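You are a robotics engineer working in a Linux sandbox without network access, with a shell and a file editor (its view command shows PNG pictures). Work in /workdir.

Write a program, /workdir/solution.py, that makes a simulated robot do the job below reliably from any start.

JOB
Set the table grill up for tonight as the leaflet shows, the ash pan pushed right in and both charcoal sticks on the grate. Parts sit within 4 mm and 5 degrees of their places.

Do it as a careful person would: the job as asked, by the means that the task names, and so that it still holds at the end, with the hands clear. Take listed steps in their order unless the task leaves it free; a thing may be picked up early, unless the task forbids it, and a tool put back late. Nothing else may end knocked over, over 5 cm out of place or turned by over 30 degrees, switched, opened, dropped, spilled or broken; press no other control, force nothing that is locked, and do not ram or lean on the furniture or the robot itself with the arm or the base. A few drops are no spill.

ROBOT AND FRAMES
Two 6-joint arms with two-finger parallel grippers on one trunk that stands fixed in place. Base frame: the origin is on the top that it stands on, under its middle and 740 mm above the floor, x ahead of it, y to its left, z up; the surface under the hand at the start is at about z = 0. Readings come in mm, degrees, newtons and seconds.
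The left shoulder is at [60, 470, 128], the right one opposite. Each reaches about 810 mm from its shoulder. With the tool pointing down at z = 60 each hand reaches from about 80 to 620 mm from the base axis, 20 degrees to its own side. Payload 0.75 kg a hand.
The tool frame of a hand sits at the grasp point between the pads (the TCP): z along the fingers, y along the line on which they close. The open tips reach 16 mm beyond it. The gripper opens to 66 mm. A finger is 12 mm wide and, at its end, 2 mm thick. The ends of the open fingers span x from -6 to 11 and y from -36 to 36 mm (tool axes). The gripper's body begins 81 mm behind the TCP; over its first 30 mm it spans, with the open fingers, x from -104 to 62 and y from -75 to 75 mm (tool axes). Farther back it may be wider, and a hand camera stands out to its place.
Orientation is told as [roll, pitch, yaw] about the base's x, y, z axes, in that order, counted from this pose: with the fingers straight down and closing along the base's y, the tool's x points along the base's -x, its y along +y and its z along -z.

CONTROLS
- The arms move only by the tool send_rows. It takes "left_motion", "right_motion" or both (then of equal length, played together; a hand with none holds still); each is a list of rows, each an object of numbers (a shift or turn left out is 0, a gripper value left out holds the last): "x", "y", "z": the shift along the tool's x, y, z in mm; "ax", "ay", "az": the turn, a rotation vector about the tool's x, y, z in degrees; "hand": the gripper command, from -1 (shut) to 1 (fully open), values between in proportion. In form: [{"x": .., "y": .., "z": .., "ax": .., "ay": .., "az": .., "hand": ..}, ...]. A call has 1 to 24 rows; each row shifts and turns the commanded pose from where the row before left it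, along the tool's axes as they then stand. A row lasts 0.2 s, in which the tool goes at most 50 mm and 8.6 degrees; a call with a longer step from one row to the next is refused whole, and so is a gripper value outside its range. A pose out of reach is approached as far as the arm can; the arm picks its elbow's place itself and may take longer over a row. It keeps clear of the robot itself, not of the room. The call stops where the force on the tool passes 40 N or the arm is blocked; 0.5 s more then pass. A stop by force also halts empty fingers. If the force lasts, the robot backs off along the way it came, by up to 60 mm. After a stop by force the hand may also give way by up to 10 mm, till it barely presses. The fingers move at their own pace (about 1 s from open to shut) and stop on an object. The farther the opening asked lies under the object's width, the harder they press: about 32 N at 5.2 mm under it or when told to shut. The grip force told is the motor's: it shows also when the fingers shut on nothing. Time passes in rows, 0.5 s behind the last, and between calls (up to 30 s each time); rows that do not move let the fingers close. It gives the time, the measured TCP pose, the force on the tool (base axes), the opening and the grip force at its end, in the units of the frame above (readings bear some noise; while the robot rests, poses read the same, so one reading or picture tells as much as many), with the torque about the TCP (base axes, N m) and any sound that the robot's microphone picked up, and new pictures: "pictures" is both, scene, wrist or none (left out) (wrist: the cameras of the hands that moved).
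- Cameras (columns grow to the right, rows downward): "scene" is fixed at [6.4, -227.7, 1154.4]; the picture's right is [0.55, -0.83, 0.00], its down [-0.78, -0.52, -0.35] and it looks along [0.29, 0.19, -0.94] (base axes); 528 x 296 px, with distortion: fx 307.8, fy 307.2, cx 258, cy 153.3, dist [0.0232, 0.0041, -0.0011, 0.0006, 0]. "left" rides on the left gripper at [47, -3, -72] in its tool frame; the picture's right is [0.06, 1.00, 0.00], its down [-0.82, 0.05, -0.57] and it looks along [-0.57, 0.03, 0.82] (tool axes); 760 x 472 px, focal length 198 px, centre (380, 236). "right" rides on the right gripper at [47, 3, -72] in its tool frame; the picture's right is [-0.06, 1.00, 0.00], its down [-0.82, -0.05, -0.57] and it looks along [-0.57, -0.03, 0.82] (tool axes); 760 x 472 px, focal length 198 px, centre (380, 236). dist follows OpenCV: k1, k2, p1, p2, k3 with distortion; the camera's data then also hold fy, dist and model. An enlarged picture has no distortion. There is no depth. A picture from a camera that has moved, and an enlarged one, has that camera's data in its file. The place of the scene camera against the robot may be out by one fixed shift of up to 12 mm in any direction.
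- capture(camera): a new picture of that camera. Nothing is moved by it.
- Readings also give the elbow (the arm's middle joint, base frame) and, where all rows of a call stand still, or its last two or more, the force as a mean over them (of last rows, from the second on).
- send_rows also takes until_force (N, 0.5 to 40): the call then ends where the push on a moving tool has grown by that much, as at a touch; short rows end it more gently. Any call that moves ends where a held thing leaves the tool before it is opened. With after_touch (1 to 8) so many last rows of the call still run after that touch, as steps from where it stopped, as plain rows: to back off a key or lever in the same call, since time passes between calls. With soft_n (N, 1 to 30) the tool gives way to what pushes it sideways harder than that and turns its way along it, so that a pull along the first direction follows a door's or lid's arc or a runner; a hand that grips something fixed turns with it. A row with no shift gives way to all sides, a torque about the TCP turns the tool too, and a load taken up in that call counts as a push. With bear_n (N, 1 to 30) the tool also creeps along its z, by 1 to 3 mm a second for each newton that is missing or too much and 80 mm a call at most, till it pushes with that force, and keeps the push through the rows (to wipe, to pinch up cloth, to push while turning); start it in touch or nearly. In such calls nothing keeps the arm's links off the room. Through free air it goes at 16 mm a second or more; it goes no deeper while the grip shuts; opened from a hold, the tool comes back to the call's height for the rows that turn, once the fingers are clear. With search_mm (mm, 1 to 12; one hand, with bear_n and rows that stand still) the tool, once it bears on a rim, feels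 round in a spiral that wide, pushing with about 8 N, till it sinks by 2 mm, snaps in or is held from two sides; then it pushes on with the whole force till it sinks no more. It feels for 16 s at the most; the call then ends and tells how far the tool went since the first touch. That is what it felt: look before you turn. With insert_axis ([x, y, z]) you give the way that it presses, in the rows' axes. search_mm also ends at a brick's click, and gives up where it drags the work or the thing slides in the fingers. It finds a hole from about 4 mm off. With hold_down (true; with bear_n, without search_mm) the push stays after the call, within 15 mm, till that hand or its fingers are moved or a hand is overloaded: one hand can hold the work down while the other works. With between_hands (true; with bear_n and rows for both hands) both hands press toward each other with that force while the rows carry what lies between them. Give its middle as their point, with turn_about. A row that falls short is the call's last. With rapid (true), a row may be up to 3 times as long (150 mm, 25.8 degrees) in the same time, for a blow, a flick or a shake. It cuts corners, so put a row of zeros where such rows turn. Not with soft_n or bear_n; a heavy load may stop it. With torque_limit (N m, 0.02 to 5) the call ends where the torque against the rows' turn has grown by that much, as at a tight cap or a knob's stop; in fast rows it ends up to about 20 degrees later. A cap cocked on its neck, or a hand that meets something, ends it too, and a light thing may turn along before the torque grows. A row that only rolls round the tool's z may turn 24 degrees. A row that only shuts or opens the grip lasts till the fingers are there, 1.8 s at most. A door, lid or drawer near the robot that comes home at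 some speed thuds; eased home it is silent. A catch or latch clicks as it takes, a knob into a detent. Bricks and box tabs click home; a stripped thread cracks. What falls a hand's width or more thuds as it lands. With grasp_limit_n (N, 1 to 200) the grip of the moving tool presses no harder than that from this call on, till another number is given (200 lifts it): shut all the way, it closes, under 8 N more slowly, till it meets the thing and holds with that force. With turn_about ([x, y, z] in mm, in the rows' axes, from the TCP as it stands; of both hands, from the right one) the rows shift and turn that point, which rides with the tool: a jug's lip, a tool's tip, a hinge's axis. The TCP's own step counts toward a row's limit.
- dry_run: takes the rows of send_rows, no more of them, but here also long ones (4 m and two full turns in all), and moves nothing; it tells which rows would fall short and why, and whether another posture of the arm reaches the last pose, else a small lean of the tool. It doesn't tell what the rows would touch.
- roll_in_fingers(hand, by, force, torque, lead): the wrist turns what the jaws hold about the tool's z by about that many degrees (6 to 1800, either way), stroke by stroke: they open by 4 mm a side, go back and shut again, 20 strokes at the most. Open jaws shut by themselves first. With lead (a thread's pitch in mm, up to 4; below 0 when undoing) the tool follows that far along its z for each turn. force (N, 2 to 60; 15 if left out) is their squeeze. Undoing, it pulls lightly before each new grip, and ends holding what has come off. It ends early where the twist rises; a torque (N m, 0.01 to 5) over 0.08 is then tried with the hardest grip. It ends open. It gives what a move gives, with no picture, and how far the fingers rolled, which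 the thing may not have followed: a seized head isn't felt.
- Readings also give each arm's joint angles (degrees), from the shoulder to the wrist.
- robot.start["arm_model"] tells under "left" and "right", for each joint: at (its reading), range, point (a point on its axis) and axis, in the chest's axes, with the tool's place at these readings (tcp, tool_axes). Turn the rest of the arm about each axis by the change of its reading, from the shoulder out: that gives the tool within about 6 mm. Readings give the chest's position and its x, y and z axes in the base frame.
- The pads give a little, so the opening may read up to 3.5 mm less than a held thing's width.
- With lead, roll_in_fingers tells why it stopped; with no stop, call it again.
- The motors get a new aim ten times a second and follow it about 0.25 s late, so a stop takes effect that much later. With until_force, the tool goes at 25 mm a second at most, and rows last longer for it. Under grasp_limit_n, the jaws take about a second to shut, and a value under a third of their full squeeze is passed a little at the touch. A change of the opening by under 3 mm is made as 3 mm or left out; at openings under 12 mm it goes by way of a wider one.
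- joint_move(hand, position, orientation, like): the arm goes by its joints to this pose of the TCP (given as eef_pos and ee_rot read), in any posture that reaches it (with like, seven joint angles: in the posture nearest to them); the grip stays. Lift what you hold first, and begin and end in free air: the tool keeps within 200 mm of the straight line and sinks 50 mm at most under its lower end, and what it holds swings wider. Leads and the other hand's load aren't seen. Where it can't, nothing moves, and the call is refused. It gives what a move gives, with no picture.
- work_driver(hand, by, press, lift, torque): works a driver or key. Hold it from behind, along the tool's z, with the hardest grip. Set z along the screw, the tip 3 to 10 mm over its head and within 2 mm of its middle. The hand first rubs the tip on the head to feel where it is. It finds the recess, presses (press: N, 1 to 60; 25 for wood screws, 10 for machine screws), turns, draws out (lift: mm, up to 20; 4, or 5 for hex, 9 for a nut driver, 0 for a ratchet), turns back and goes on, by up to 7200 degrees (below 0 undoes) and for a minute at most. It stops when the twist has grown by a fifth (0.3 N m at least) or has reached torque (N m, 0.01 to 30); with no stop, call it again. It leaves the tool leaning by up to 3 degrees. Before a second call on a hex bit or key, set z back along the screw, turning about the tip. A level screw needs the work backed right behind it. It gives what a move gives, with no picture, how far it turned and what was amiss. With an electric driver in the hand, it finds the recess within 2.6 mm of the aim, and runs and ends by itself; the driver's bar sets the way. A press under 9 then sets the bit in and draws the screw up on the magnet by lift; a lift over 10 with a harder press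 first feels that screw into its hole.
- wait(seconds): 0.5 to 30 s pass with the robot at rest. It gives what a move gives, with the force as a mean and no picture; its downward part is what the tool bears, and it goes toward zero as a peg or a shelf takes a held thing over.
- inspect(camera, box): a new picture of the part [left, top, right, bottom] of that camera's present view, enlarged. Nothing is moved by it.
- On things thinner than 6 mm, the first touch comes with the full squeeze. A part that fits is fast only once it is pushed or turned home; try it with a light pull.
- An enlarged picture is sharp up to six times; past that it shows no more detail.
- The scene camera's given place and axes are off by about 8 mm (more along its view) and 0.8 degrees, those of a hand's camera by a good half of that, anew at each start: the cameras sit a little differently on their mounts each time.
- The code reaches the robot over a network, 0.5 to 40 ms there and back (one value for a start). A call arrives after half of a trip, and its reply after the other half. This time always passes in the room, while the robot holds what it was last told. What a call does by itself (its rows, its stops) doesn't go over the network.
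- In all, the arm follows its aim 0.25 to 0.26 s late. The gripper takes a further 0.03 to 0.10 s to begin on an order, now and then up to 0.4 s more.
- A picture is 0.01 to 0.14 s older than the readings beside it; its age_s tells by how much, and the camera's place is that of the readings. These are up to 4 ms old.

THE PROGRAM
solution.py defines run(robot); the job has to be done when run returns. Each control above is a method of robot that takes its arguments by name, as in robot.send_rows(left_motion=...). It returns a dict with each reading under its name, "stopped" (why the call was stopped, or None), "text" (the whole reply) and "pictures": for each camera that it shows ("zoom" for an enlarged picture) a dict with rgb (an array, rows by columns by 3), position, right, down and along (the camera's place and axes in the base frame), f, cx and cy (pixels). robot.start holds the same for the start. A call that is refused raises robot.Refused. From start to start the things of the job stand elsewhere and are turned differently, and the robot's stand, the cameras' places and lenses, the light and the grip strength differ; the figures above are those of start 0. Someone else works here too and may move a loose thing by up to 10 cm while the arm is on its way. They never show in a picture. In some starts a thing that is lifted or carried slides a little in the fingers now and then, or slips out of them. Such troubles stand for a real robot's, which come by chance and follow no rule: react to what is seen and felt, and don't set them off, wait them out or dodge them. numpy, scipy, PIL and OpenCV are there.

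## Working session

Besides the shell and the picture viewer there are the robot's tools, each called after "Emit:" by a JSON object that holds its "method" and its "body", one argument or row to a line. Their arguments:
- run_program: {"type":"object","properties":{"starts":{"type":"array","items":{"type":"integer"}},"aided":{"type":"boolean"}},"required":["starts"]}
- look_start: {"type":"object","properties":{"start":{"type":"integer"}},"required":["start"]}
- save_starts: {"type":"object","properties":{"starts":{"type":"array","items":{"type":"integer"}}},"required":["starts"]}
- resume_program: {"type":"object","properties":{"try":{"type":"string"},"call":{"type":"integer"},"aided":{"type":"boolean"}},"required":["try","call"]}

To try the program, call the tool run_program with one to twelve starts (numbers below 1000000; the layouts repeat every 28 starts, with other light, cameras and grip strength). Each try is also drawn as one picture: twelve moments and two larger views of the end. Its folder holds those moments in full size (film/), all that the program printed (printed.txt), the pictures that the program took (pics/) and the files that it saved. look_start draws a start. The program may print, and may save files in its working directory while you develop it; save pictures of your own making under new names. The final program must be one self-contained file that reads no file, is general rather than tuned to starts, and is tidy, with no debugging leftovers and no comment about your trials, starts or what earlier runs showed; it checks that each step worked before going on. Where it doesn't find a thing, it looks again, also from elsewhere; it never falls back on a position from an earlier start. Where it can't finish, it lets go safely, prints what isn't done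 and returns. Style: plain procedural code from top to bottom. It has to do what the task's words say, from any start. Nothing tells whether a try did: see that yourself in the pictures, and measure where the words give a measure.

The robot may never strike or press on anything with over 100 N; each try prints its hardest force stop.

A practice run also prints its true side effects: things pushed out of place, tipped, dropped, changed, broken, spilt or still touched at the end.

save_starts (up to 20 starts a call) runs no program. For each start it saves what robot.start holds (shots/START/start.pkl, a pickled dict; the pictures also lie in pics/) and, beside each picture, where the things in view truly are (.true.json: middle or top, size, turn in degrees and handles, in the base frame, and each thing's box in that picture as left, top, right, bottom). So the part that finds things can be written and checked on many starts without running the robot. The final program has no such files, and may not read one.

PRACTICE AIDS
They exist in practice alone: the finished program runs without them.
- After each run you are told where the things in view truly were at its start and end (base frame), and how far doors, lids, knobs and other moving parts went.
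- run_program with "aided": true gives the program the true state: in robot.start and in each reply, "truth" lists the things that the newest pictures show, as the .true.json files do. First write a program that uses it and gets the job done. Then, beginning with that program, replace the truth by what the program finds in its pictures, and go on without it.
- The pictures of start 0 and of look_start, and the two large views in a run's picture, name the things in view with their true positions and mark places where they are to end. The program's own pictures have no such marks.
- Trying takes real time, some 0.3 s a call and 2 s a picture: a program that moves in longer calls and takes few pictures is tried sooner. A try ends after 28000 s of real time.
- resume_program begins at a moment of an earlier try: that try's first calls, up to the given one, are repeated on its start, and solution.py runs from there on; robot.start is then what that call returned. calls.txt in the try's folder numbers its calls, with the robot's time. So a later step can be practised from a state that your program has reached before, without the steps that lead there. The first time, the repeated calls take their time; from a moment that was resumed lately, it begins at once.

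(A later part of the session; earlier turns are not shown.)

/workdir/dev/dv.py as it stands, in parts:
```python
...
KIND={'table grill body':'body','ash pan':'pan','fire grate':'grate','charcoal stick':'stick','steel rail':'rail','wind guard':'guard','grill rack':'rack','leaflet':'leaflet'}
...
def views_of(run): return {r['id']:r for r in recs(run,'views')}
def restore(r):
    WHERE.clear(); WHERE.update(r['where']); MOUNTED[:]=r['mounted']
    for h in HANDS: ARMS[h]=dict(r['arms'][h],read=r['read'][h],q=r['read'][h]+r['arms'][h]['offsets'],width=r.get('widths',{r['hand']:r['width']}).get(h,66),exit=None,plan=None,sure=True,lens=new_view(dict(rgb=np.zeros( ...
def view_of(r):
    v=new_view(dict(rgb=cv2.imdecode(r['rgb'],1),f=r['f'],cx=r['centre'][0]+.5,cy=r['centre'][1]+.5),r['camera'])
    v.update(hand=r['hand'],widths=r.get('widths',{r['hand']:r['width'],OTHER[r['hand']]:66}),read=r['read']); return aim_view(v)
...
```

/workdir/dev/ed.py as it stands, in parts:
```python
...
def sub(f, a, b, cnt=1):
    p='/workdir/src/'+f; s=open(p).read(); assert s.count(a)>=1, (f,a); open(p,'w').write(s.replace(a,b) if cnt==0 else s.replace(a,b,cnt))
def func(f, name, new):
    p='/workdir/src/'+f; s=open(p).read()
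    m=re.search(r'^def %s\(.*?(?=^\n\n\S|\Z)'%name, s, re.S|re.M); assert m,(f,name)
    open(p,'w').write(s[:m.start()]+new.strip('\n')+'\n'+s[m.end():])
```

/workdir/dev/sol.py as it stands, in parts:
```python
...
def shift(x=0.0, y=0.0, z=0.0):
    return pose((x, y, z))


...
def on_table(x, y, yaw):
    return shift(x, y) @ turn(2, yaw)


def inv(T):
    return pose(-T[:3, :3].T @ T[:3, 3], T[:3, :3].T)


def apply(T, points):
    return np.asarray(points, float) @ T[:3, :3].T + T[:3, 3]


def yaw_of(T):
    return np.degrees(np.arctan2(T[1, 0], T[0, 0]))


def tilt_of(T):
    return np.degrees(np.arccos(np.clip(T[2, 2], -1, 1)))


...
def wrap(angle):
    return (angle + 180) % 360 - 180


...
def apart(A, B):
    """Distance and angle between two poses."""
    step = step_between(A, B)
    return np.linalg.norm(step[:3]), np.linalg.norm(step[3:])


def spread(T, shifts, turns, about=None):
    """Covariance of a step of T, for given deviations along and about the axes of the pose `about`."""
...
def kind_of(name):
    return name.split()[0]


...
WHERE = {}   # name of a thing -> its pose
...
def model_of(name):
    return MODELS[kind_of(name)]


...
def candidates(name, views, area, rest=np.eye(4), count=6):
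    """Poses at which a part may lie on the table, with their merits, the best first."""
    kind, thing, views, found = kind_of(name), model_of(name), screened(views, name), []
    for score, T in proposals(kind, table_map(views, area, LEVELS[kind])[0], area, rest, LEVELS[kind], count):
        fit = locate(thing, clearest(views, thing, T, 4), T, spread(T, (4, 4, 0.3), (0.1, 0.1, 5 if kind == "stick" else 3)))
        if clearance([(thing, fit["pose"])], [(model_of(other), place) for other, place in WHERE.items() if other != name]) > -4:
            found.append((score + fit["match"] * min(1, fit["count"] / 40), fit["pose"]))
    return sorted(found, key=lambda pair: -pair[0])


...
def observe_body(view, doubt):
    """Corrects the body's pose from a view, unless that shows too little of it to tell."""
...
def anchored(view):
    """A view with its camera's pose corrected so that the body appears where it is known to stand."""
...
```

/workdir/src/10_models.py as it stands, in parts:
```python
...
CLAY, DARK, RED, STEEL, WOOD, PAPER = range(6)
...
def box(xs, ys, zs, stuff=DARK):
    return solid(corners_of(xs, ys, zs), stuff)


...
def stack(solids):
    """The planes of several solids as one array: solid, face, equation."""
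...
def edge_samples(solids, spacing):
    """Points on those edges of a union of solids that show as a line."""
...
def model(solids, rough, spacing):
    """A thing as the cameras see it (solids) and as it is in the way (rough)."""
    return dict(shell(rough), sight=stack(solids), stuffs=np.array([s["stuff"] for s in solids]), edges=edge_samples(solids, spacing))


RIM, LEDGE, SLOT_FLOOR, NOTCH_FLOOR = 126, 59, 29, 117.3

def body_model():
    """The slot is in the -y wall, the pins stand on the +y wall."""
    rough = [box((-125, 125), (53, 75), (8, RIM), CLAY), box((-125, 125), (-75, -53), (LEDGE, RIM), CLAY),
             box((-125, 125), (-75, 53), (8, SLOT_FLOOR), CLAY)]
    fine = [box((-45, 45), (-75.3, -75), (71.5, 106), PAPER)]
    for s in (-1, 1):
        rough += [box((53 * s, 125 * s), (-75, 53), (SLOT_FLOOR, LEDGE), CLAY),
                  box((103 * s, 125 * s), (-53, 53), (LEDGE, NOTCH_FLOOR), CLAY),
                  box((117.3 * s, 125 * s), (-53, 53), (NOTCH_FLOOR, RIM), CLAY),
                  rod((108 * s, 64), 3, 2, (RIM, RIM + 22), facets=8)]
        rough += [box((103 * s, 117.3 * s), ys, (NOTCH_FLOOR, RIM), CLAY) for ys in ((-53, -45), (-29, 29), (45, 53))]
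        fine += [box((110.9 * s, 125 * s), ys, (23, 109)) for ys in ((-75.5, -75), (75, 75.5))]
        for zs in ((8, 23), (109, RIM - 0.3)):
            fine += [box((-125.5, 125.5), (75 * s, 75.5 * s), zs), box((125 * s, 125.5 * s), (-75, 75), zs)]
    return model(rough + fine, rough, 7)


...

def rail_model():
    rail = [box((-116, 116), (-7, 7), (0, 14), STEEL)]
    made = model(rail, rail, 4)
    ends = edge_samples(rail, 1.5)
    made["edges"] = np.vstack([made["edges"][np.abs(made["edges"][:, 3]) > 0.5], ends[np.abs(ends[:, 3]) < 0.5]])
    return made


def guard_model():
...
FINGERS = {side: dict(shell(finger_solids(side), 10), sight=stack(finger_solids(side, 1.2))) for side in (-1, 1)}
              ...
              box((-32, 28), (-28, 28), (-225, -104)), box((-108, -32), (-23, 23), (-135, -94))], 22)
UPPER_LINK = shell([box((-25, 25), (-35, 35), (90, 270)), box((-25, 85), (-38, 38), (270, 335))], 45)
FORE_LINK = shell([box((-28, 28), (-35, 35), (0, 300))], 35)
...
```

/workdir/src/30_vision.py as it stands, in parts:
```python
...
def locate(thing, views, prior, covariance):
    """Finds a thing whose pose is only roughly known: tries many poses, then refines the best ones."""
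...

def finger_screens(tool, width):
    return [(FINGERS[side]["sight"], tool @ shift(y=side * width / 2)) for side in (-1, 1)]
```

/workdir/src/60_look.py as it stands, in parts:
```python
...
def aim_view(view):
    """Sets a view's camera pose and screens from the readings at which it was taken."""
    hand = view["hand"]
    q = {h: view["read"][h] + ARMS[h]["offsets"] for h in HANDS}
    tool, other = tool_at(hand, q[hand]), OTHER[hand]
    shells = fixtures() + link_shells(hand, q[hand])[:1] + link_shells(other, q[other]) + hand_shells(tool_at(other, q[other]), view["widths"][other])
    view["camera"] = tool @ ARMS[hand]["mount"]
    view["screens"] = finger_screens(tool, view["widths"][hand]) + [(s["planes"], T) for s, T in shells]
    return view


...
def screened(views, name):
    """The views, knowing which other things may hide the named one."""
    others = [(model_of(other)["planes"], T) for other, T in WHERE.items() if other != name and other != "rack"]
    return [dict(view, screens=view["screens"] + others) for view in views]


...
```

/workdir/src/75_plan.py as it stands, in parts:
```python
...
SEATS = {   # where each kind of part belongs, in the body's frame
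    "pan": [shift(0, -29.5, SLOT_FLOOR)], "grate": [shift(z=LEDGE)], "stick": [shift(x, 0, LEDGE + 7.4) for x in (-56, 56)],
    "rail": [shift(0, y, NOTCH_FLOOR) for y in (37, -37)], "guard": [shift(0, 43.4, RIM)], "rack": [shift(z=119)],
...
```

```bash
cd /workdir; cat src/80_handle.py src/85_recover.py src/90_run.py
```

```text
# ---------------------------------------------------------------- handling the parts

WATCHED = ("pan", "rail", "guard", "rack")   # what the holding hand's own camera sees too little of, so that the other one watches
PLAY = {"pan": 2.4, "grate": 2.4, "stick": 2.4, "rail": 1.1, "guard": 1.3, "rack": 1.8}   # how far off a part may be and still go in
PUSH_HOME = {"pan": (0, 4, -1.5)}   # how far beyond its seat a part is commanded, if not just downward
SIDESTEPS = ((0, 0), (0, 0), (0, 0.8), (0, -0.8), (0.8, 0), (-0.8, 0), (0.5, 1.5), (-0.5, -1.5))   # in parts of the play


def go_to(hand, T, width=None):
    """Takes the tool to T by a free way, with the other arm out of it."""
    q = posture(hand, T)
    if q is None:
        raise Trouble(f"out of the {hand} arm's reach")
    park(OTHER[hand])
    travel(hand, q, width)


def take_hold(name, plan):
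    """Shuts the fingers on a resting thing; gives the tool's pose in the thing's frame."""
    hand, taking = plan["hand"], plan["taking"]
    arm, hover, closing = ARMS[hand], way_to_grasp(WHERE[name] @ taking)[0], plan["held"][:3, 1]
    go_to(hand, hover, 66 if hand_clear([hover], 66, obstacles(WHERE), 10, 0) else plan["open"])
    arm["plan"], arm["exit"] = plan, hover
    view = look(hand)
    observe(view, name, 6)
    watch(view, hand_shells(WHERE[name] @ taking, plan["open"]), name)
    glide(hand, way_to_grasp(WHERE[name] @ taking)[1], 8, plan["open"])
    observe(look(hand), name, 2)
    settle(hand, way_to_grasp(WHERE[name] @ taking)[1], 1.5)
    FAILED.append((hand, WHERE[name] @ taking))
    if not ease(hand, WHERE[name] @ taking, 16):
        raise Trouble(f"the {hand} hand did not get to the {name}")
    observe(look(hand), name, 1.5)
    settle(hand, WHERE[name] @ taking, 1.8, 1.5)
    miss = step_between(taking, inv(WHERE[name]) @ tool_of(hand))[:3]
    set_jaws(hand, 0)
    log("shut", name, miss, arm["width"])  #dev
    if abs(arm["width"] - plan["shut"]) > 2.5:
        raise Trouble(f"the {name} was not gripped")
    FAILED.pop()
    return pose(miss - closing * (closing @ miss)) @ plan["held"]


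def pick(name, plan):
    hand = plan["hand"]
    arm = ARMS[hand]
    arm["grasp"] = take_hold(name, plan)
    arm["holds"], arm["exit"] = name, shift(z=55) @ tool_of(hand)
    glide(hand, shift(z=10) @ tool_of(hand), 4, free=False)
    back_out(hand)
    observe_load(hand, look(hand))


def back_out(hand):
    """Takes the hand from where it works back into free air."""
    goal, ARMS[hand]["exit"] = ARMS[hand]["exit"], None
    if goal is not None:
        glide(hand, goal, 8)


def let_go(hand):
    """Takes the strain off the arm, opens the fingers, a little higher up if they are hemmed in, and draws them back."""
    arm = ARMS[hand]
    arm["holds"] = None
    glide(hand, tool_of(hand), free=False)
    for _ in range(3):
        set_jaws(hand, arm["plan"]["free"])
        if arm["width"] > arm["plan"]["free"] - 3.5:
            break
        log("hemmed", arm["width"])  #dev
        set_jaws(hand, 0)
        glide(hand, shift(z=2.5) @ tool_of(hand), free=False)
    arm["exit"], nearer, _ = way_to_grasp(tool_of(hand), 45)
    glide(hand, nearer, 5)
    back_out(hand)


def put_down(name, plan):
    """Sets the held part on the table, where the plan's way ends."""
    hand, way = plan["hand"], plan["way"]
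    arm = ARMS[hand]

    def grasp():
        return arm["grasp"] if apart(arm["grasp"], plan["held"])[1] < 8 else plan["held"]

    go_to(hand, shift(z=max(0, -height_of([(model_of(name), way[-1] @ grasp() @ inv(arm["grasp"]))]))) @ way[0] @ grasp())
    view = look(hand)
    with contextlib.suppress(Trouble):
        observe_load(hand, view)
    watch(view, [(model_of(name), way[-1])], name)
    arm["exit"] = tool_of(hand)
    glide(hand, way[1] @ grasp(), 6)
    ease(hand, shift(z=-2) @ way[2] @ grasp(), free=False)
    let_go(hand)
    WHERE[name] = way[2]
    observe(look(hand), name, 4)


def aim_load(hand, place):
    """The tool's pose that has its load at a place in the body's frame."""
    return WHERE["body"] @ place @ ARMS[hand]["grasp"]


def measure(hand, doubt):
    """Finds out how a hand's load stands to the body. A stick is too dark to be made out inside it."""
    name = ARMS[hand]["holds"]
    if kind_of(name) in WATCHED:
        observe_load(hand, anchored(look(OTHER[hand], ["body", name])), doubt)
    else:
        view = look(hand)
        observe_body(view, doubt)
        if kind_of(name) != "stick":
            observe_load(hand, view)


def advance(hand, before, place, last):
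    """Takes a load from one place of its way in to the next; where it catches, it is tried again a little to the side."""
    name = ARMS[hand]["holds"]
    points, play = model_of(name)["points"], PLAY[kind_of(name)]
    push = np.array(PUSH_HOME.get(kind_of(name), (0, 0, -2))) * last
    along, offset = unit(place[:3, 3] - before[:3, 3]), np.zeros(3)
    sides = np.array([(1, 0, 0), np.cross((1, 0, 0), along)])
    for attempt, sidestep in enumerate(SIDESTEPS):
        aside = offset + play * (sidestep @ sides)
        if attempt:
            glide(hand, aim_load(hand, shift(*aside) @ before), 5)
            measure(hand, 1.5)
        settle(hand, aim_load(hand, shift(*aside) @ before), 0.5 * play, 1.8)
        log("settled", name, step_between(tool_of(hand), aim_load(hand, shift(*aside) @ before)))  #dev
        ease(hand, aim_load(hand, shift(*(aside + push)) @ place), 30 if last else 22, not last)
        measure(hand, 1.5)
        reached = inv(WHERE["body"]) @ WHERE[name]
        behind, miss = ((apply(place, points) - apply(reached, points)) @ along).max(), place[:3, 3] - reached[:3, 3]
        log("down" if last else "at", name, attempt, step_between(reached, place), round(behind, 1))  #dev
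        if behind < (3.5 if last else 4.5) and (not last or np.linalg.norm(miss[:2]) < 1.6 + 0.2 * attempt):
            return
        offset = np.clip(0.5 * offset + 0.6 * (sides @ miss) @ sides, -play, play)
    raise Trouble(f"the {name} did not go in")


def put_in(name, plan):
    """Takes the held part along the plan's way to its seat, guided by pictures of both it and the body; gives that seat."""
    hand, way = plan["hand"], inv(WHERE["body"]) @ plan["way"]
    go_to(hand, aim_load(hand, way[0]))
    view = look(hand)
    observe_load(hand, view)
    watch(view, [(model_of(name), WHERE[name])], name)
    tools = np.array([aim_load(hand, place) for place in way])
    qs, reached = postures(hand, tools)
    if not reached.all() or not hand_clear(tools, plan["shut"], obstacles(WHERE, [name]), -2, 2):
        raise Trouble(f"the {name} sits badly in the fingers")
    if kind_of(name) in WATCHED:
        travel(OTHER[hand], vantage(OTHER[hand], [(qs[k], {name: plan["way"][k]}) for k in (1, -1)]), 66)
        measure(hand, 4)
    else:
        observe_body(view, 5)
    ARMS[hand]["exit"] = tools[0]
    for k in range(1, len(way)):
        advance(hand, way[k - 1], way[k], k == len(way) - 1)
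    let_go(hand)
    return way[-1]


def draw_body(stroke):
    """Slides the body along a stroke by one of its walls. The arm is soft, so the command leads by what the tool lags."""
    hand, moves = stroke["hand"], inv(stroke["path"][0]) @ stroke["path"]
    grasp = take_hold("body", stroke)
    path, lag, last = WHERE["body"] @ moves, np.zeros(6), tool_of(hand)
    for B in list(path[1:]) + [path[-1]] * 2:
        aim = nudge(B @ grasp, lag)
        postures_on = line_path(hand, last, aim, 6)
        if postures_on is None:
            break
        try:
            drive(hand, postures_on, free=False)
        except Trouble:
            break
        behind = step_between(tool_of(hand), B @ grasp)
        log("tow", behind, ARMS[hand]["force"])  #dev
        set_place("body", flat(tool_of(hand) @ inv(grasp)))
        last, lag = aim, np.clip(lag + 0.6 * behind, -35, 35) * (1, 1, 0, 0, 0, 0)
    glide(hand, tool_of(hand), free=False)
    set_place("body", flat(tool_of(hand) @ inv(grasp)))
    let_go(hand)
    B, view = WHERE["body"], look(hand)
    set_place("body", flat(locate(MODELS["body"], screened([view], "body"), B, spread(B, (4, 4, 2), (0.5, 0.5, 8), B @ pose(grasp[:3, 3])))["pose"]))
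    observe(view, "body", 3)
    set_place("body", flat(WHERE["body"]))
    log("towed", step_between(path[-1], WHERE["body"]), step_between(B, WHERE["body"]))  #dev


# ---------------------------------------------------------------- when something has gone wrong

def close_look(target, distance, lowest):
    """A picture of a point from above, by whichever hand gets there."""
    for hand in sorted(HANDS, key=lambda hand: np.linalg.norm(shoulder(hand) - target)):
        with contextlib.suppress(Trouble):
            go_to(hand, tool_at(hand, viewpoint(hand, target, distance, lowest)), 66)
            return look(hand)
    raise Trouble("no hand gets to a place to look from")


def back_off(hand):
    """Backs a hand out of what it was doing."""
    arm = ARMS[hand]
    if arm["holds"] and arm["width"] < 0.5 * arm["plan"]["shut"]:
        del WHERE[arm["holds"]]
        arm["holds"] = None
    if arm["exit"] is not None and not arm["holds"]:
        set_jaws(hand, max(arm["width"], arm["plan"]["free"]))
    back_out(hand)


def empty_hand(hand):
    """Sets what a hand still holds down on a free spot."""
    name = ARMS[hand]["holds"]
    if name:
        with contextlib.suppress(Trouble):
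            confirm_body([scan(OTHER[hand], WHERE["body"][:3, 3], 420, 300)])
        plan = move_aside(name, [ARMS[hand]["plan"]], WHERE["body"], [] if name == "pan" else pan_lane(WHERE["body"]))
        if plan is None:
            raise Trouble(f"there is no room to set the {name} down")
        put_down(name, plan)


def stand_clear():
    """Leaves both hands empty and out of the way."""
    for hand in HANDS:
        back_off(hand)
    for hand in HANDS:
        empty_hand(hand)
    with contextlib.suppress(Trouble):
        park("left")
    park("right")
    park("left")


def confirm_body(views):
    """Fits the body anew, and searches for it if it is no longer in its place."""
    B = WHERE["body"]
    fits = [fit_near([view], "body", B, 5) for view in clearest(screened(views, "body"), MODELS["body"], B, 3)]
    steps = [step_between(B, flat(fit["pose"])) for fit in fits if fit["match"] > 0.62]
    found = flat(nudge(B, np.mean(steps, 0))) if steps else find_body(views)
    set_place("body", min((found, found @ turn(2, 180)), key=lambda T: apart(T, B)[1]))


def search(name, views):
    """Finds a lost part: each likely place is looked at closely."""
    thing, B = model_of(name), WHERE["body"]
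    found = candidates(name, views, TABLE) + (candidates(name, views, TABLE, ON_ITS_BACK) if name == "guard" else [])
    places = [T for _, T in sorted(found, key=lambda pair: -pair[0])[:3]]
    for seat in ways_in(kind_of(name), free_seats(kind_of(name)))[:, -1]:
        T = B @ seat
        fit = locate(thing, clearest(screened(views, name), thing, T, 3), T, spread(T, 6, 4))
        if fit["match"] > 0.5:
            places.insert(1, fit["pose"])
    for T in places:
        fit = fit_near([close_look(T[:3, 3], 230, T[2, 3] + 140)], name, T, 4)
        if convincing(fit) and fit["match"] > 0.6:
            WHERE[name] = fit["pose"]
            return
    raise Trouble(f"the {name} was not found")


def look_over(scatter):
    """Looks at everything anew, and searches for what is no longer in its place."""
    views = [view for hand in HANDS for view in sweep(hand, scatter)]
    confirm_body(views)
    for name in [name for name in loose_parts() if name in WHERE]:
        T = WHERE[name]
        if not any(convincing(fit_near([view], name, T, 4)) for view in clearest(screened(views, name), model_of(name), T, 3)):
            del WHERE[name]
    for name in loose_parts():
        if name not in WHERE:
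            search(name, views)


# ---------------------------------------------------------------- the job

MOST_TROUBLES = 14


def set_aside(name, body, keep_out):
    """Moves a part to a free spot from which it can later be mounted; False if no hand can take it there."""
    plan = move_aside(name, ways_to_pick(name, WHERE), body, keep_out + ([] if name == "pan" else pan_lane(body)))
    log("aside", name, plan and (plan["hand"], plan["at"], plan["taking"][:3, 2], plan["way"][-1][:2, 3]))  #dev
    if plan:
        pick(name, plan)
        put_down(name, plan)
    return plan is not None


def bring_body_in_reach():
    """Slides the body to where the hands can put the remaining parts in, clearing its path first."""
    goal = None
    for _ in range(10):
        if workable(WHERE["body"]) and (goal is None or remoteness(WHERE["body"], goal) < 30):
            return
        path = None if goal is None else tow_path(goal)
        path = plan_tow() if path is None or len(path) == 1 else path + [goal]
        goal = path[-1]
        log("tow plan", len(path), WHERE["body"][:2, 3], round(yaw_of(WHERE["body"])), goal[:2, 3], round(yaw_of(goal)))  #dev
        for name in in_the_way(path):
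            if not set_aside(name, goal, [(MODELS["body"], B) for B in path]):
                raise Trouble(f"the {name} cannot be moved out of the body's way")
        draw_body(next_stroke(WHERE["body"], goal))
    raise Trouble("the grill's body did not get within reach")


def make_way(name):
    """Does one thing toward mounting a part that cannot go to its seat directly."""
    B = WHERE["body"]
    lane_blocked = name == "pan" and not way_open(name, B, WHERE)
    if not lane_blocked and set_aside(name, B, []):
        return
    crowded = pan_lane(B) if lane_blocked else [(model_of(name), WHERE[name])]
    gaps = sorted((clearance([(model_of(other), WHERE[other])], crowded, 300), other) for other in loose_parts() if other != name)
    if not any(set_aside(other, B, crowded) for room, other in gaps[:3] if room < 110):
        raise Trouble(f"no hand can take the {name}")


def lies_in_seat(name):
    """The free seat in which a part already lies, or None."""
    for seat in ways_in(kind_of(name), free_seats(kind_of(name)))[:, -1]:
        if max(apart(WHERE["body"] @ seat, WHERE[name])) < 8 and sits(name, seat, examine([name])):
            return seat
    return None


def bring_to_seat(name):
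    """Takes a part to a free seat, makes sure that it sits there, and gives that seat."""
    for _ in range(6):
        plan = direct_move(name)
        if plan:
            break
        make_way(name)
    else:
        raise Trouble(f"no way was found to bring the {name} to its seat")
    log("plan", name, plan["hand"], plan["taking"][:3, 2])  #dev
    hand, B = plan["hand"], WHERE["body"]
    pick(name, plan)
    seat = put_in(name, plan)
    WHERE[name] = WHERE["body"] @ seat
    if kind_of(name) in WATCHED:
        view = anchored(look(OTHER[hand], ["body", name]))
    else:
        if hand_clear([tool_of(hand)], 66, obstacles(WHERE), 4, 0):
            set_jaws(hand, 66)
        view = look(hand)
        observe_body(view, 3)
    if not sits(name, seat, view):
        lose(name)
    if apart(B, WHERE["body"])[0] < 8 and apart(B, WHERE["body"])[1] < 2.5:
        set_place("body", B)
    return seat


def mount(name):
    seat = lies_in_seat(name)
    if seat is None:
        bring_body_in_reach()
        seat = bring_to_seat(name)
    MOUNTED.append(name)
    WHERE[name] = WHERE["body"] @ seat


def check_grill():
    """Looks the mounted parts over, but for what the rack covers; from one that is out of its seat on, they count as loose again."""
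    names = [name for name in MOUNTED if "rack" not in MOUNTED or kind_of(name) not in ("grate", "stick")]
    view = examine(names) if names else None
    for name in names:
        if not sits(name, inv(WHERE["body"]) @ WHERE[name], view):
            del MOUNTED[MOUNTED.index(name):]
            lose(name)


def run(robot):
    wake(robot)
    for troubles in range(MOST_TROUBLES):
        try:
            stand_clear()
            if "leaflet" not in WHERE:
                survey(20 * troubles)
            if troubles or any(name not in WHERE for name in PARTS):
                look_over(60)
                check_grill()
            while loose_parts():
                mount(loose_parts()[0])
            check_grill()
            break
        except Trouble as trouble:
            log("TROUBLE", trouble)  #dev
            print(f"Trying again: {trouble}.")
    for _ in range(3):
        with contextlib.suppress(Trouble):
            stand_clear()
    print("Not done: " + ", ".join(loose_parts()) + "." if loose_parts() else "The grill is set up.")
```

```bash
cd /workdir; ls dev; cat dev/harness.py dev/dv.py dev/cmp.py dev/resume.py dev/ed.py dev/show.py dev/y1.py
```

```text
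base.py
body.pkl
cal1.py
cal2.py
cal3.py
cal_008_start11.pkl
cal_008_start5.pkl
cmp.py
dr1.py
dr2.py
dr3.py
dr4.py
dr5.py
dr6.py
dr7.py
dv.py
ed.py
exp1.py
exp2.py
exp3.py
exp4.py
exp5.py
exp6.py
harness.py
kin0.py
lf.py
m_body.py
m_fing.py
m_grate.py
m_guard.py
m_pan.py
m_rack.py
mont.py
names.py
pl1.py
pl2.py
resume.py
rt1.py
show.py
sol.py
sv1.pkl
sv1.py
sv2.py
sv3.py
sv4.py
sv5.py
sv6.py
sv7.py
sv8.py
top.py
vis0.py
x1.py
y1.py
y2.py


import pickle, time as _time
np.set_printoptions(precision=1, suppress=True, linewidth=200)
_LOG = {"n": 0, "calls": 0, "t": 0, "file": None, "seen": {}}
def _packed(view):
    if "id" not in view["kept"]:
        _LOG["n"] += 1; view["kept"]["id"] = _LOG["n"]
    return view["kept"]["id"]
def _dump(f, rec):
    with open(f, "ab") as f: pickle.dump(rec, f)
def log(*a):
    if _LOG["file"] is None: _LOG["file"] = open("log.txt", "w")
    if len(a) > 2 and isinstance(a[2], dict) and "match" in a[2]:
        tag, name, fit, T, view = a
        _dump("fits.pkl", dict(tag=tag, name=name, fit=fit, prior=T, id=_packed(view), where=dict(WHERE), hand=view["hand"], width=view["widths"][view["hand"]], holds=ARMS[view["hand"]]["holds"],
                               tool=tool_at(view["hand"], view["read"][view["hand"]] + ARMS[view["hand"]]["offsets"]), camera=view["camera"], mounted=list(MOUNTED)))
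        a = (tag, name, "#%d" % _packed(view), "%.2f/%.2f/%d" % (fit["match"], fit["worst"], fit["count"]), step_between(np.eye(4), inv(T) @ fit["pose"]))
    print("%d t%.0f" % (_LOG["calls"], _LOG["t"]), *a, file=_LOG["file"], flush=True)
def drove(hand, wanted, way, free):
    arm = ARMS[hand]; q = wanted[-1]
    _dump("drives.pkl", dict(hand=hand, q=q, read=arm["read"], way=way, lead=lead(hand, q, way), holds=arm["holds"], grasp=arm["grasp"], free=free, start=wanted[0], rows=len(wanted) - 1, call=_LOG["calls"], force=arm["force"]))
_note, _look, _run = note, look, run
def note(reply):
    _LOG["calls"] += 1; _LOG["t"] = reply.get("time", 0); _LOG["truth"] = reply.get("truth")
    if reply.get("stopped"): log("STOP", reply["stopped"], reply["text"][:300].replace("\n", " | "))
    return _note(reply)
_new_view = new_view
def new_view(picture, camera, screens=()):
    view = _new_view(picture, camera, screens)
    view["kept"]["png"] = cv2.imencode(".jpg", picture["rgb"], [cv2.IMWRITE_JPEG_QUALITY, 97])[1]
    return view
def look(hand, names=()):
    if _LOG["t"] > 1700: raise SystemExit("dev time cap")
    view = _look(hand, names)
    _dump("views.pkl", dict(id=_packed(view), wall=_time.time(), time=_LOG["t"], rgb=view["kept"].pop("png"), f=view["f"], centre=view["centre"], hand=hand, read=view["read"], width=view["widths"][hand], widths=view["widths"], camera=view["camera"],
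                            truth=_LOG.get("truth"), call=_LOG["calls"], where=dict(WHERE), mounted=list(MOUNTED), arms={h: {k: a.get(k) for k in ("offsets", "mount", "holds", "grasp")} for h, a in ARMS.items()}))
    return view
def run(robot):
    t0 = _time.process_time()
    try: _run(robot)
    finally:
        import resource; log("cpu", _time.process_time() - t0, resource.getrusage(0).ru_maxrss // 1000)
        _dump("end.pkl", (robot.start.get("truth"), robot.capture(camera="scene").get("truth")))
from sol import *
import pickle,json,time,sys
np.set_printoptions(precision=2,suppress=True,linewidth=170)
def unpack(p):
    if p is None: return None
    p=dict(p); p['rgb']=cv2.imdecode(p['rgb'],1); return p
def read_pose(r,h): return pose(r[h+'_eef_pos'],Rotation.from_euler('xyz',r[h+'_ee_rot'],degrees=True).as_matrix())@DOWN
def draw(view,items,sc=1,im=None):
    if im is None: im=cv2.resize(np.clip(view['image'],0,255).astype('u1')[:,:,::-1],None,fx=sc,fy=sc,interpolation=cv2.INTER_CUBIC)
    for it in items:
        th,T=it[:2]; col=it[2] if len(it)>2 else (0,255,0)
        e=visible_edges(view,th,T)
        for u in (project(view,apply(inv(view['camera'])@T,e[:,:3]))+.5)*sc: cv2.rectangle(im,(int(u[0]),int(u[1])),(int(u[0])+(sc>1),int(u[1])+1),col,-1)
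    return im
def tile(ims,cols,out='/tmp/m.png',sc=1):
    ims=[cv2.resize(i,None,fx=sc,fy=sc,interpolation=cv2.INTER_AREA) for i in ims] if sc!=1 else ims
    h=max(i.shape[0] for i in ims);w=max(i.shape[1] for i in ims); M=np.zeros(((len(ims)+cols-1)//cols*h,cols*w,3),np.uint8)
    for k,i in enumerate(ims): M[k//cols*h:][:i.shape[0],k%cols*w:][:,:i.shape[1]]=i
    cv2.imwrite(out,M)
KIND={'table grill body':'body','ash pan':'pan','fire grate':'grate','charcoal stick':'stick','steel rail':'rail','wind guard':'guard','grill rack':'rack','leaflet':'leaflet'}
def true_pose(t):
    T=on_table(*t['centre'][:2],t['yaw'])
    return T@shift(y=34) if t['name']=='grill rack' else T
def load_survey(run):
    truth,V=pickle.load(open(f'/workdir/runs/{run}/survey.pkl','rb'))
    WHERE.clear()
    for h in HANDS: ARMS[h]=dict(offsets=np.zeros(6),mount=camera_mount(h),holds=None,read=V[0]['read'][h],width=66)
    views=[]
    for v in V:
        w=new_view(unpack(v['picture']),None); w.update(hand=v['hand'],read=v['read'],width=v['width'],tag=v.get('tag')); views.append(w)
    for h in HANDS: ARMS[h]['mount']=ARMS[h]['fitted mount']=fit_mount(h,[v for v in views if v['hand']==h][:4])
    for v in views: aim_view(v)
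    T={}
    for t in truth:
        k=KIND[t['name']]; P=true_pose(t)
        if any(kind_of(n)==k and apart(P,Q)[0]<8 for n,Q in T.items()): continue
        T[k if k not in('stick','rail') else k+' %d'%(1+sum(kind_of(n)==k for n in T))]=P
    return T,views
def calibrated(run):
    T,views=load_survey(run); _,W,A=pickle.load(open('/workdir/dev/sv1.pkl','rb'))[run]
    WHERE.update(W); ARMS.update(A)
    for v in views: aim_view(v)
    return T,views
def layout_of(start):
    import glob
    T={}
    for st in (start%28,start%28+28):
      for p in sorted(glob.glob(f'/workdir/shots/{st}/**/*.true.json',recursive=True)):
        d=json.load(open(p)); d=d if isinstance(d,list) else d.get('things',d.get('truth'))
        for t in d:
            if t['name'] not in KIND: continue
            k=KIND[t['name']]; P=true_pose(t)
            if any(kind_of(n)==k and apart(P,Q)[0]<8 for n,Q in T.items()): continue
            T[k if k not in('stick','rail') else k+' %d'%(1+sum(kind_of(n)==k for n in T))]=P
    if 'leaflet' not in T: T['leaflet']=on_table(680,T['body'][1,3]+400,-90)
    return T
def recs(run,f):
    import glob
    f=open(glob.glob(f'/workdir/runs/*{run}*/{f}.pkl')[-1],'rb')
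    while True:
        try: yield pickle.load(f)
        except EOFError: return
def views_of(run): return {r['id']:r for r in recs(run,'views')}
def restore(r):
    WHERE.clear(); WHERE.update(r['where']); MOUNTED[:]=r['mounted']
    for h in HANDS: ARMS[h]=dict(r['arms'][h],read=r['read'][h],q=r['read'][h]+r['arms'][h]['offsets'],width=r.get('widths',{r['hand']:r['width']}).get(h,66),exit=None,plan=None,sure=True,lens=new_view(dict(rgb=np.zeros((472,760,3)),f=198.2,cx=380,cy=236),None))
def view_of(r):
    v=new_view(dict(rgb=cv2.imdecode(r['rgb'],1),f=r['f'],cx=r['centre'][0]+.5,cy=r['centre'][1]+.5),r['camera'])
    v.update(hand=r['hand'],widths=r.get('widths',{r['hand']:r['width'],OTHER[r['hand']]:66}),read=r['read']); return aim_view(v)
def truth_str(r,names=None): return '; '.join('%s %s y%d t%d'%(KIND[t['name']],[int(x) for x in t['centre']],t['yaw'],t['tilt']) for t in r['truth'] or [] if t['name'] in KIND and (not names or KIND[t['name']] in names))
# cmp.py RUN kind [first last]: estimate vs truth in the body's frame for load fits
from dv import *
V=views_of(sys.argv[1]); kind=sys.argv[2]; lo,hi=(int(sys.argv[3]),int(sys.argv[4])) if len(sys.argv)>3 else (0,1e9)
np.set_printoptions(precision=1,suppress=True,linewidth=200)
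CEN={'rail':(0,0,7),'pan':(0,-0.9,16.5),'guard':(0,0,30),'rack':(0,-34,12),'grate':(0,0,19.5),'stick':(0,0,15.6)}
for r in recs(sys.argv[1],'fits'):
    if kind_of(r['name'])!=kind or not lo<=r['id']<=hi: continue
    v=V[r['id']]; tr=v['truth'] or []
    b=[t for t in tr if KIND.get(t['name'])=='body']; 
    if not b: continue
    Bt=on_table(*b[0]['centre'][:2],b[0]['yaw']); est=inv(r['where']['body'])@r['fit']['pose']; c=apply(est,CEN[kind])
    if np.abs(c[:2]).max()>260: continue
    ts=[(apply(inv(Bt),t['centre']),wrap(t['yaw']-b[0]['yaw']),t['tilt']) for t in tr if KIND.get(t['name'])==kind]
    if not ts: continue
    t=min(ts,key=lambda t:np.linalg.norm(t[0]-c))
    print(r['id'],r['tag'],r['hand'][0],'holds' if r['holds'] else '', 'f%.0f'%v['f'],'m%.2f'%r['fit']['match'],'est',c,'yaw%.1f tilt%.1f'%(yaw_of(est),tilt_of(est)),'true',t[0],'yaw%.1f tilt%.1f'%t[1:],'err',c-t[0])


def resume_state(robot, run_name, view_id, plan=None):
    import glob
    f = open(glob.glob(f'/workdir/runs/*{run_name}*/views.pkl')[0], 'rb')
    while True:
        r = pickle.load(f)
        if r['id'] == view_id: break
    ROBOT["link"] = robot
    WHERE.update(r['where']); MOUNTED[:] = r['mounted']
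    for h in HANDS:
        ARMS[h] = dict(r['arms'][h], learnt=np.zeros((3, 6)), command=read_tool(robot.start, h), sure=False, plan=plan, exit=None,
                       lens=new_view(dict(rgb=np.zeros((472, 760, 3)), f=198.2, cx=380, cy=236), None))
        ARMS[h]["fitted mount"] = ARMS[h]["mount"]
    note(robot.start)
import re
def sub(f, a, b, cnt=1):
    p='/workdir/src/'+f; s=open(p).read(); assert s.count(a)>=1, (f,a); open(p,'w').write(s.replace(a,b) if cnt==0 else s.replace(a,b,cnt))
def func(f, name, new):
    p='/workdir/src/'+f; s=open(p).read()
    m=re.search(r'^def %s\(.*?(?=^\n\n\S|\Z)'%name, s, re.S|re.M); assert m,(f,name)
    open(p,'w').write(s[:m.start()]+new.strip('\n')+'\n'+s[m.end():])
# show.py RUN id id ... [l,t,r,b] [raw]: overlays
from dv import *
V=views_of(sys.argv[1]); F=list(recs(sys.argv[1],'fits')); ims=[]; crop=[a for a in sys.argv[2:] if ',' in a]
for i in [int(a) for a in sys.argv[2:] if a.isdigit()]:
    sc=2 if crop else 1; restore(V[i]); v=view_of(V[i]); im=draw(v,[],sc)
    for r in F:
        if r['id']==i and 'raw' not in sys.argv:
            WHERE.clear(); WHERE.update(r['where'])
            v['camera']=r['camera']; im=draw(screened([v],r['name'])[0],[(model_of(r['name']),r['fit']['pose'],(0,255,0) if r['name']!='body' else (255,0,255))],sc,im)
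    if crop: l,t,rr,b=map(int,crop[0].split(',')); im=im[2*t:2*b,2*l:2*rr].copy()
    cv2.putText(im,str(i),(5,20),0,.7,(0,255,255),2); ims.append(im)
tile(ims,min(len(ims),3 if len(ims)!=4 else 2),sc=.7 if len(ims)>2 and not crop else 1)
from dv import *
V=views_of('024_start131'); restore(V[1]); B=WHERE['body'].copy(); T0=WHERE['rail 1'].copy()
A=[]
for i in (2,3,4,5):
    restore(V[i]); v=view_of(V[i]); f=fit_near([v],'body',B,5,.8); a=anchored(v); A.append(a)
    g=fit_near([a],'rail 1',T0,3,1.5); print(i,'%.2f %d'%(f['match'],f['count']),step_between(B,f['pose']),'rail %.2f'%g['match'],step_between(np.eye(4),inv(B)@g['pose']), np.sqrt(np.diag(g['covariance'])))
g=fit_near(A,'rail 1',T0,3,1.5); print('all %.2f'%g['match'],step_between(np.eye(4),inv(B)@g['pose']))
restore(V[1]); v=view_of(V[1]); f=fit_near([v],'body',B,1.5); h=refine(MODELS['rail'],screened([v],'rail 1'),T0,T0,spread(T0,2,2)); print('own',step_between(np.eye(4),inv(f['pose'])@h['pose']), np.sqrt(np.diag(f['covariance'])),np.sqrt(np.diag(h['covariance'])))
ims=[]
for a,boxes in ((A[1],[(120,140,260,290),(130,330,270,440),(500,220,640,350),(450,360,590,472)]),(A[2],[(130,240,270,380),(130,340,270,450),(520,250,660,390),(470,350,610,460)])):
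    im=draw(screened([a],'body')[0],[(dict(MODELS['body'],edges=edge_samples.__call__(BS,1.5)) if 0 else MODELS['body'],B,(255,0,255))],4); im=draw(screened([a],'rail 1')[0],[(MODELS['rail'],g['pose'])],4,im)
    ims+=[im[4*t:4*b,4*l:4*r] for l,t,r,b in boxes]
tile(ims,4,sc=.85)
```

```bash
cd /workdir/dev; export OMP_NUM_THREADS=1 OPENBLAS_NUM_THREADS=1; cat > /tmp/e1.py <<'E'
import sys; sys.path.insert(0,'/workdir/dev')
from ed import *
sub('10_models.py','RIM, LEDGE, SLOT_FLOOR, NOTCH_FLOOR = 126, 59, 29, 117.3','RIM, LEDGE, SLOT_FLOOR, NOTCH_FLOOR = 125, 58, 28, 117')
sub('10_models.py','(53, 75), (8, RIM)','(53, 75), (7, RIM)')
sub('10_models.py','(8, SLOT_FLOOR)','(7, SLOT_FLOOR)')
sub('10_models.py','(71.5, 106)','(69.5, 107)')
sub('10_models.py','117.3 * s','117.4 * s',0)
sub('10_models.py','(RIM, RIM + 22)','(RIM, RIM + 20)')
sub('10_models.py','ys, (23, 109))','ys, (22, 108))')
sub('10_models.py','((8, 23), (109, RIM - 0.3))','((7, 22), (108, RIM - 0.3))')
func('10_models.py','rail_model','''
def rail_model():
    """A square bar along x; its bevels make it look thinner than it is."""
    seen = [box((-115.8, 115.8), (-6.7, 6.7), (0.3, 13.7), STEEL)]
    made, ends = model(seen, [box((-116, 116), (-7, 7), (0, 14))], 4), edge_samples(seen, 1.5)
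    made["edges"] = np.vstack([made["edges"][np.abs(made["edges"][:, 3]) > 0.5], ends[np.abs(ends[:, 3]) < 0.5]])
    return made
''')
sub('75_plan.py','LEDGE + 7.4','LEDGE + 8')
sub('60_look.py','''    view["screens"] = finger_screens(tool, view["widths"][hand]) + [(s["planes"], T) for s, T in shells]''','''    view["screens"] = hand_screens(tool, view["widths"][hand]) + [(s["planes"], T) for s, T in shells]''')
func('30_vision.py','finger_screens','''
def hand_screens(tool, width):
    """What a hand hides from its own camera."""
    return [(PALM_SIGHT, tool)] + [(FINGERS[side]["sight"], tool @ shift(y=side * width / 2)) for side in (-1, 1)]
''')
sub('10_models.py','UPPER_LINK =','PALM_SIGHT = stack([box((-30, 26), (-75, 75), (-104, -73))])\nUPPER_LINK =')
sub('60_look.py',' if other != name and other != "rack"]',' if other != name]')
E
python3 /tmp/e1.py; cd ..; ./mk.sh; cd dev; cat > y3.py <<'E'
from dv import *
import glob,os
np.set_printoptions(precision=1,suppress=True,linewidth=200)
CEN={'rail':(0,0,7),'pan':(0,-0.9,16.5),'guard':(0,0,30),'rack':(0,-34,12),'grate':(0,0,19.5),'stick':(0,0,15.6)}
def err(v,kind,est):
    tr=v['truth'] or []; b=[t for t in tr if KIND.get(t['name'])=='body']
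    if not b: return None
    Bt=on_table(*b[0]['centre'][:2],b[0]['yaw']); c=apply(est,CEN[kind])
    ts=[(apply(inv(Bt),t['centre']),wrap(t['yaw']-b[0]['yaw']),t['tilt']) for t in tr if KIND.get(t['name'])==kind]
    if not ts: return None
    t=min(ts,key=lambda t:np.linalg.norm(t[0]-c))
    return np.r_[c-t[0],wrap(2*(yaw_of(est)-t[1]))/2,tilt_of(est)-t[2]]
if __name__=='__main__':
  for run in sorted(glob.glob('/workdir/runs/023_*')):
    run=os.path.basename(run); V=views_of(run); n=0
    for i in sorted(V)[:-1]:
        a,b=V[i],V.get(i+1); h=a['hand']; name=a['arms'][h]['holds']
        if not b or not name or b['hand']==h or b['arms'][h]['holds']!=name or np.abs(a['read'][h]-b['read'][h]).max()>.15 or kind_of(name)=='pan' or b['f']<199: continue
        n+=1
        if n>5: break
        restore(b); own=view_of(a); side=view_of(b); k=kind_of(name)
        if n==1 and 0: print([t for t in b['truth']][:2])
        try:
            observe_body(own,4); e0=err(b,k,inv(WHERE['body'])@WHERE[name])
            side=anchored(side); T=WHERE[name]
            f=locate(model_of(name),screened([own,side],name),T,spread(T,3,(1.5,1.5,1)))
            print(run,i,name,'own',e0,'joint %.2f'%f['match'],err(b,k,inv(WHERE['body'])@f['pose']),np.sqrt(np.diag(f['covariance'])).round(2).tolist(),'f%.0f d%.0f'%(b['f'],apart(side['camera'],T)[0]))
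        except Trouble as t: print(run,i,t)
  print(b['truth'][:2])
E
python3 y3.py
```

```text
023_start131 73 rail 1 own [-1.6  0.1 -1.5  0.2 -0.3] joint 0.82 [-0.7 -0.1 -0.8  0.4 -0.4] [0.27, 0.27, 0.17, 1.02, 0.4, 0.11] f277 d293
[{'name': 'table grill body', 'centre': [383.0, -76.0, 73.0], 'size': [250.0, 150.0, 146.0], 'yaw': -27.0, 'tilt': 0, 'foot_top_z': [0.0, 146.0]}, {'name': 'ash pan', 'centre': [367.0, -104.0, 45.0], 'size': [120.0, 149.0, 34.0], 'yaw': -27.0, 'tilt': 0, 'foot_top_z': [28.0, 62.0]}]
```

```bash
cd /workdir/dev; export OMP_NUM_THREADS=1 OPENBLAS_NUM_THREADS=1; sed -i 's/max()>.15 or/max()>.5 or/; s/ or b\[.f.\]<199: continue/: continue/; /print(b\[.truth.\]\[:2\])/d' y3.py; python3 y3.py; grep -n "vantage" -B3 -A3 ../runs/023_start116/log.txt | sed -n 1,40p | cut -c1-150
```

```text
023_start116 87 rail 1 own [ 0.1 -0.2 -3.   0.2 -1.8] joint 0.89 [-0.6 -0.6  0.5  0.6  0.1] [0.11, 0.21, 0.13, 0.83, 0.21, 0.08] f336 d278
023_start116 109 rail 2 own [ 0.4 -0.4 -1.6  0.5  0.2] joint 0.87 [ 0.4  0.4 -0.5  0.7  2.3] [0.16, 0.22, 0.13, 0.89, 0.23, 0.09] f317 d253
023_start116 128 guard own [-2.   0.2  0.1 -0.1  0.1] joint 0.84 [-0.2  0.5  0.1 -0.1  0.2] [0.11, 0.15, 0.15, 0.14, 0.08, 0.06] f329 d285
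023_start116 140 rack own [ 1.6 -1.3 -0.2  0.8  0.3] joint 0.65 [ 1.8 -1.2 -0.9  0.8  0.3] [0.07, 0.08, 0.12, 0.16, 0.09, 0.05] f358 d300
023_start116 194 rail 2 own [ 4.8 -0.2 -2.3  0.7 -0. ] joint 0.84 [-0.7 -0.8 -0.1  0.6 -0.5] [0.26, 0.26, 0.17, 0.92, 0.22, 0.1] f356 d314
023_start129 155 rail 1 own [-3.4  0.1 -1.  -0.  -0.6] joint 0.83 [-0.7 -0.7 -0.8 -0.1 -0.2] [0.14, 0.22, 0.14, 0.88, 0.16, 0.11] f328 d286
023_start129 170 rail 2 own [ 0.4 -0.2 -0.1 -0.5 -0.2] joint 0.78 [ 0.1  0.4  0.8 -0.1  0.2] [0.21, 0.22, 0.14, 0.88, 0.15, 0.09] f395 d271
023_start129 187 guard own [-0.2 -2.2  3.7  0.   2.1] joint 0.90 [-1.3 -2.8  0.9  0.   2. ] [0.23, 0.14, 0.15, 0.14, 0.1, 0.07] f253 d269
023_start129 197 rack own [-0.7 -0.7  0.4  0.1  0.6] joint 0.65 [-0.8 -0.   0.1 -0.2  0.1] [0.07, 0.08, 0.1, 0.11, 0.08, 0.05] f371 d289
023_start131 73 rail 1 own [-1.6  0.1 -1.5  0.2 -0.3] joint 0.83 [-0.5 -0.2 -0.8  0.4 -0.3] [0.29, 0.29, 0.17, 1.04, 0.41, 0.11] f277 d293
023_start131 107 rail 1 own [-2.8 -0.2 -1.  -0.5  1.7] joint 0.85 [ 0.3 -0.8 -0.6 -0.5  1.2] [0.17, 0.12, 0.12, 0.48, 0.2, 0.07] f341 d294
023_start131 141 rail 1 own [-2.5 -0.  -1.4 -0.5  0.4] joint 0.84 [-1.   0.7  0.6 -0.8 -0.1] [0.19, 0.25, 0.14, 0.88, 0.35, 0.09] f310 d285
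023_start131 201 rail 1 own [-0.   0.5 -0.7 -0.2 -0.6] joint 0.86 [-0.6  0.  -0.5 -0.3  0.5] [0.18, 0.26, 0.19, 1.02, 0.4, 0.1] f270 d275
023_start131 216 rail 2 own [ 0.2 -0.3 -1.9 -0.2  0.4] joint 0.86 [ 0.6 -0.4 -0.5 -0.1  1.9] [0.13, 0.21, 0.13, 0.82, 0.33, 0.07] f407 d304
023_start135 233 rail 1 own [-1.5 -0.3 -1.9  0.2 -1.4] joint 0.83 [-0.2 -0.8 -0.9  0.1  0.6] [0.13, 0.22, 0.16, 0.79, 0.28, 0.09] f374 d297
023_start135 242 rail 2 own [ 2.1 -0.3 -3.1  0.2 -0.6] joint 0.83 [ 0.  -0.9 -1.   0.3  1.2] [0.18, 0.24, 0.15, 0.81, 0.29, 0.09] f318 d263
023_start138 126 rail 1 own [-1.7  0.7 -1.6  0.4  0.2] joint 0.75 [ 2.8 -0.1 -1.4  0.5  1.3] [0.27, 0.27, 0.17, 0.62, 0.33, 0.08] f452 d281
023_start138 139 rail 2 own [-1.2  0.6 -1.   0.9 -0. ] joint 0.84 [ 0.1  0.9 -0.4  0.8  0.3] [0.1, 0.16, 0.09, 0.55, 0.28, 0.08] f538 d255
023_start138 164 guard own [ 1.2 -0.5  8.1  1.6 -4.8] joint 0.79 [-0.9 -0.3  1.1  0.7 -0.7] [0.11, 0.15, 0.17, 0.12, 0.08, 0.06] f327 d269
023_start138 180 rack own [-0.6  0.8 -0.9 -0.2  0.2] joint 0.70 [ 0.1  0.1 -0.2 -0.3  0.9] [0.06, 0.07, 0.09, 0.12, 0.08, 0.05] f316 d253
116-220 t430 load pan #50 0.83/0.69/76 [0.1 0.3 1.1 0.6 0.1 0. ]
117-224 t442 load pan #51 0.87/0.73/76 [ 0.1 -0.1 -0.3 -0.3  0.   0. ]
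118-224 t442 observe grate #51 0.83/0.79/253 [-0.4  0.6  1.6 -0.  -0.5  0.1]
119:224 t442 vantage right [ 74.3  26.1  41.7 -13.8  94.7  98.5] 2.94
120-227 t451 observe body #52 0.88/0.87/669 [ 0.1  1.5 -0.8  0.3  0.2 -0.1]
121-227 t451 load pan #52 0.75/0.69/291 [-2.1 -3.3 -0.6 -0.3  1.2 -0.5]
122-230 t454 settled pan [-0.3 -0.2 -0.2  0.1 -0.1 -0.2]
--
239-367 t665 shut rail 1 [-0.9 -0.3 -0.1] 13.3
240-370 t669 load rail 1 #86 0.87/0.86/94 [-0.3 -0.3 -2.3  0.8  1.2  0.1]
241-373 t678 load rail 1 #87 0.88/0.79/94 [ 0.  -0.2 -0.2  0.   0.  -0.1]
242:373 t678 vantage left [  28.9   16.7   74.    44.7   76.9 -160.1] 4.59
243-376 t688 observe body #88 0.84/0.83/636 [ 0.4  0.2 -0.4 -0.1  0.3  0.1]
244-376 t688 load rail 1 #88 0.82/0.77/207 [ 0.1  1.1  3.   0.4 -1.8  0.3]
245-377 t689 settled rail 1 [-0.4  0.2  0.1  0.  -0.3  0. ]
--
266-419 t783 observe guard #99 0.73/0.71/403 [ 0.3 -0.4  0.4  0.3 -0.1 -0.1]
267-419 t783 observe rack #101 0.91/0.90/492 [-0.5  1.4 -0.1  0.1 -0.4 -0.2]
268-421 t792 observe rail 2 #102 0.98/0.98/120 [ 0.6 -0.2 -0.4  0.  -0.   0. ]
269:421 t792 vantage right [  65.3   26.4   44.2  -15.2   98.6 -106.4] 27.67
270-423 t798 observe body #103 0.89/0.83/433 [-0.1  0.8 -1.3  0.2  0.2 -0.2]
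271-423 t798 observe pan #103 0.92/0.92/7 [ 0.1 -0.9  0.6 -0.  -0.   0. ]
272-423 t798 sits pan [-0.1  0.9 -0.6  0.   0.  -0. ] [0.9 0.6]
273:423 t798 vantage right [ 79.9  31.4  37.6 -27.6 107.7  29.9] 11.55
274-425 t804 observe body #104 0.87/0.85/547 [-0.1  0.1 -0.9  0.   0.3 -0.2]
275-425 t804 observe pan #104 0.82/0.86/20 [ 0.2  0.  -0.3  0.1  0.1  0. ]
276-425 t804 sits pan [-0.2 -0.   0.3 -0.1 -0.1 -0. ] [0.3 0.6]
--
292-434 t819 shut rail 2 [-0.8 -0.2  0. ] 13.3
293-437 t823 load rail 2 #108 0.76/0.73/101 [-0.1 -0.3 -0.   0.   0.4  0.1]
294-441 t840 load rail 2 #109 0.85/0.80/101 [-0.1 -0.   0.4  0.  -0.2 -0. ]
295:441 t840 vantage left [  31.8   -0.2   91.9   35.1   67.2 -111.8] 6.2
296-444 t849 observe body #110 0.86/0.83/500 [ 0.5 -0.2 -0.2  0.   0.2 -0. ]
297-444 t849 load rail 2 #110 0.87/0.82/188 [ 0.4 -2.   0.5 -1.6 -0.1 -0.1]
298-448 t852 settled rail 2 [-0.6 -1.4 -1.2 -0.2 -0.1 -0. ]
--
356-514 t931 shut guard [ 0.4 -0.5 -0.2] 2.4
357-517 t935 load guard #127 0.90/0.83/171 [-0.3 -0.6  0.4 -0.3  0.2 -0.1]
358-520 t945 load guard #128 0.89/0.90/176 [ 0.1 -0.1  0.1 -0.1 -0.1  0. ]
359:520 t945 vantage left [  24.8   42.7   33.9   52.5  101.6 -150.8] 1.68
```

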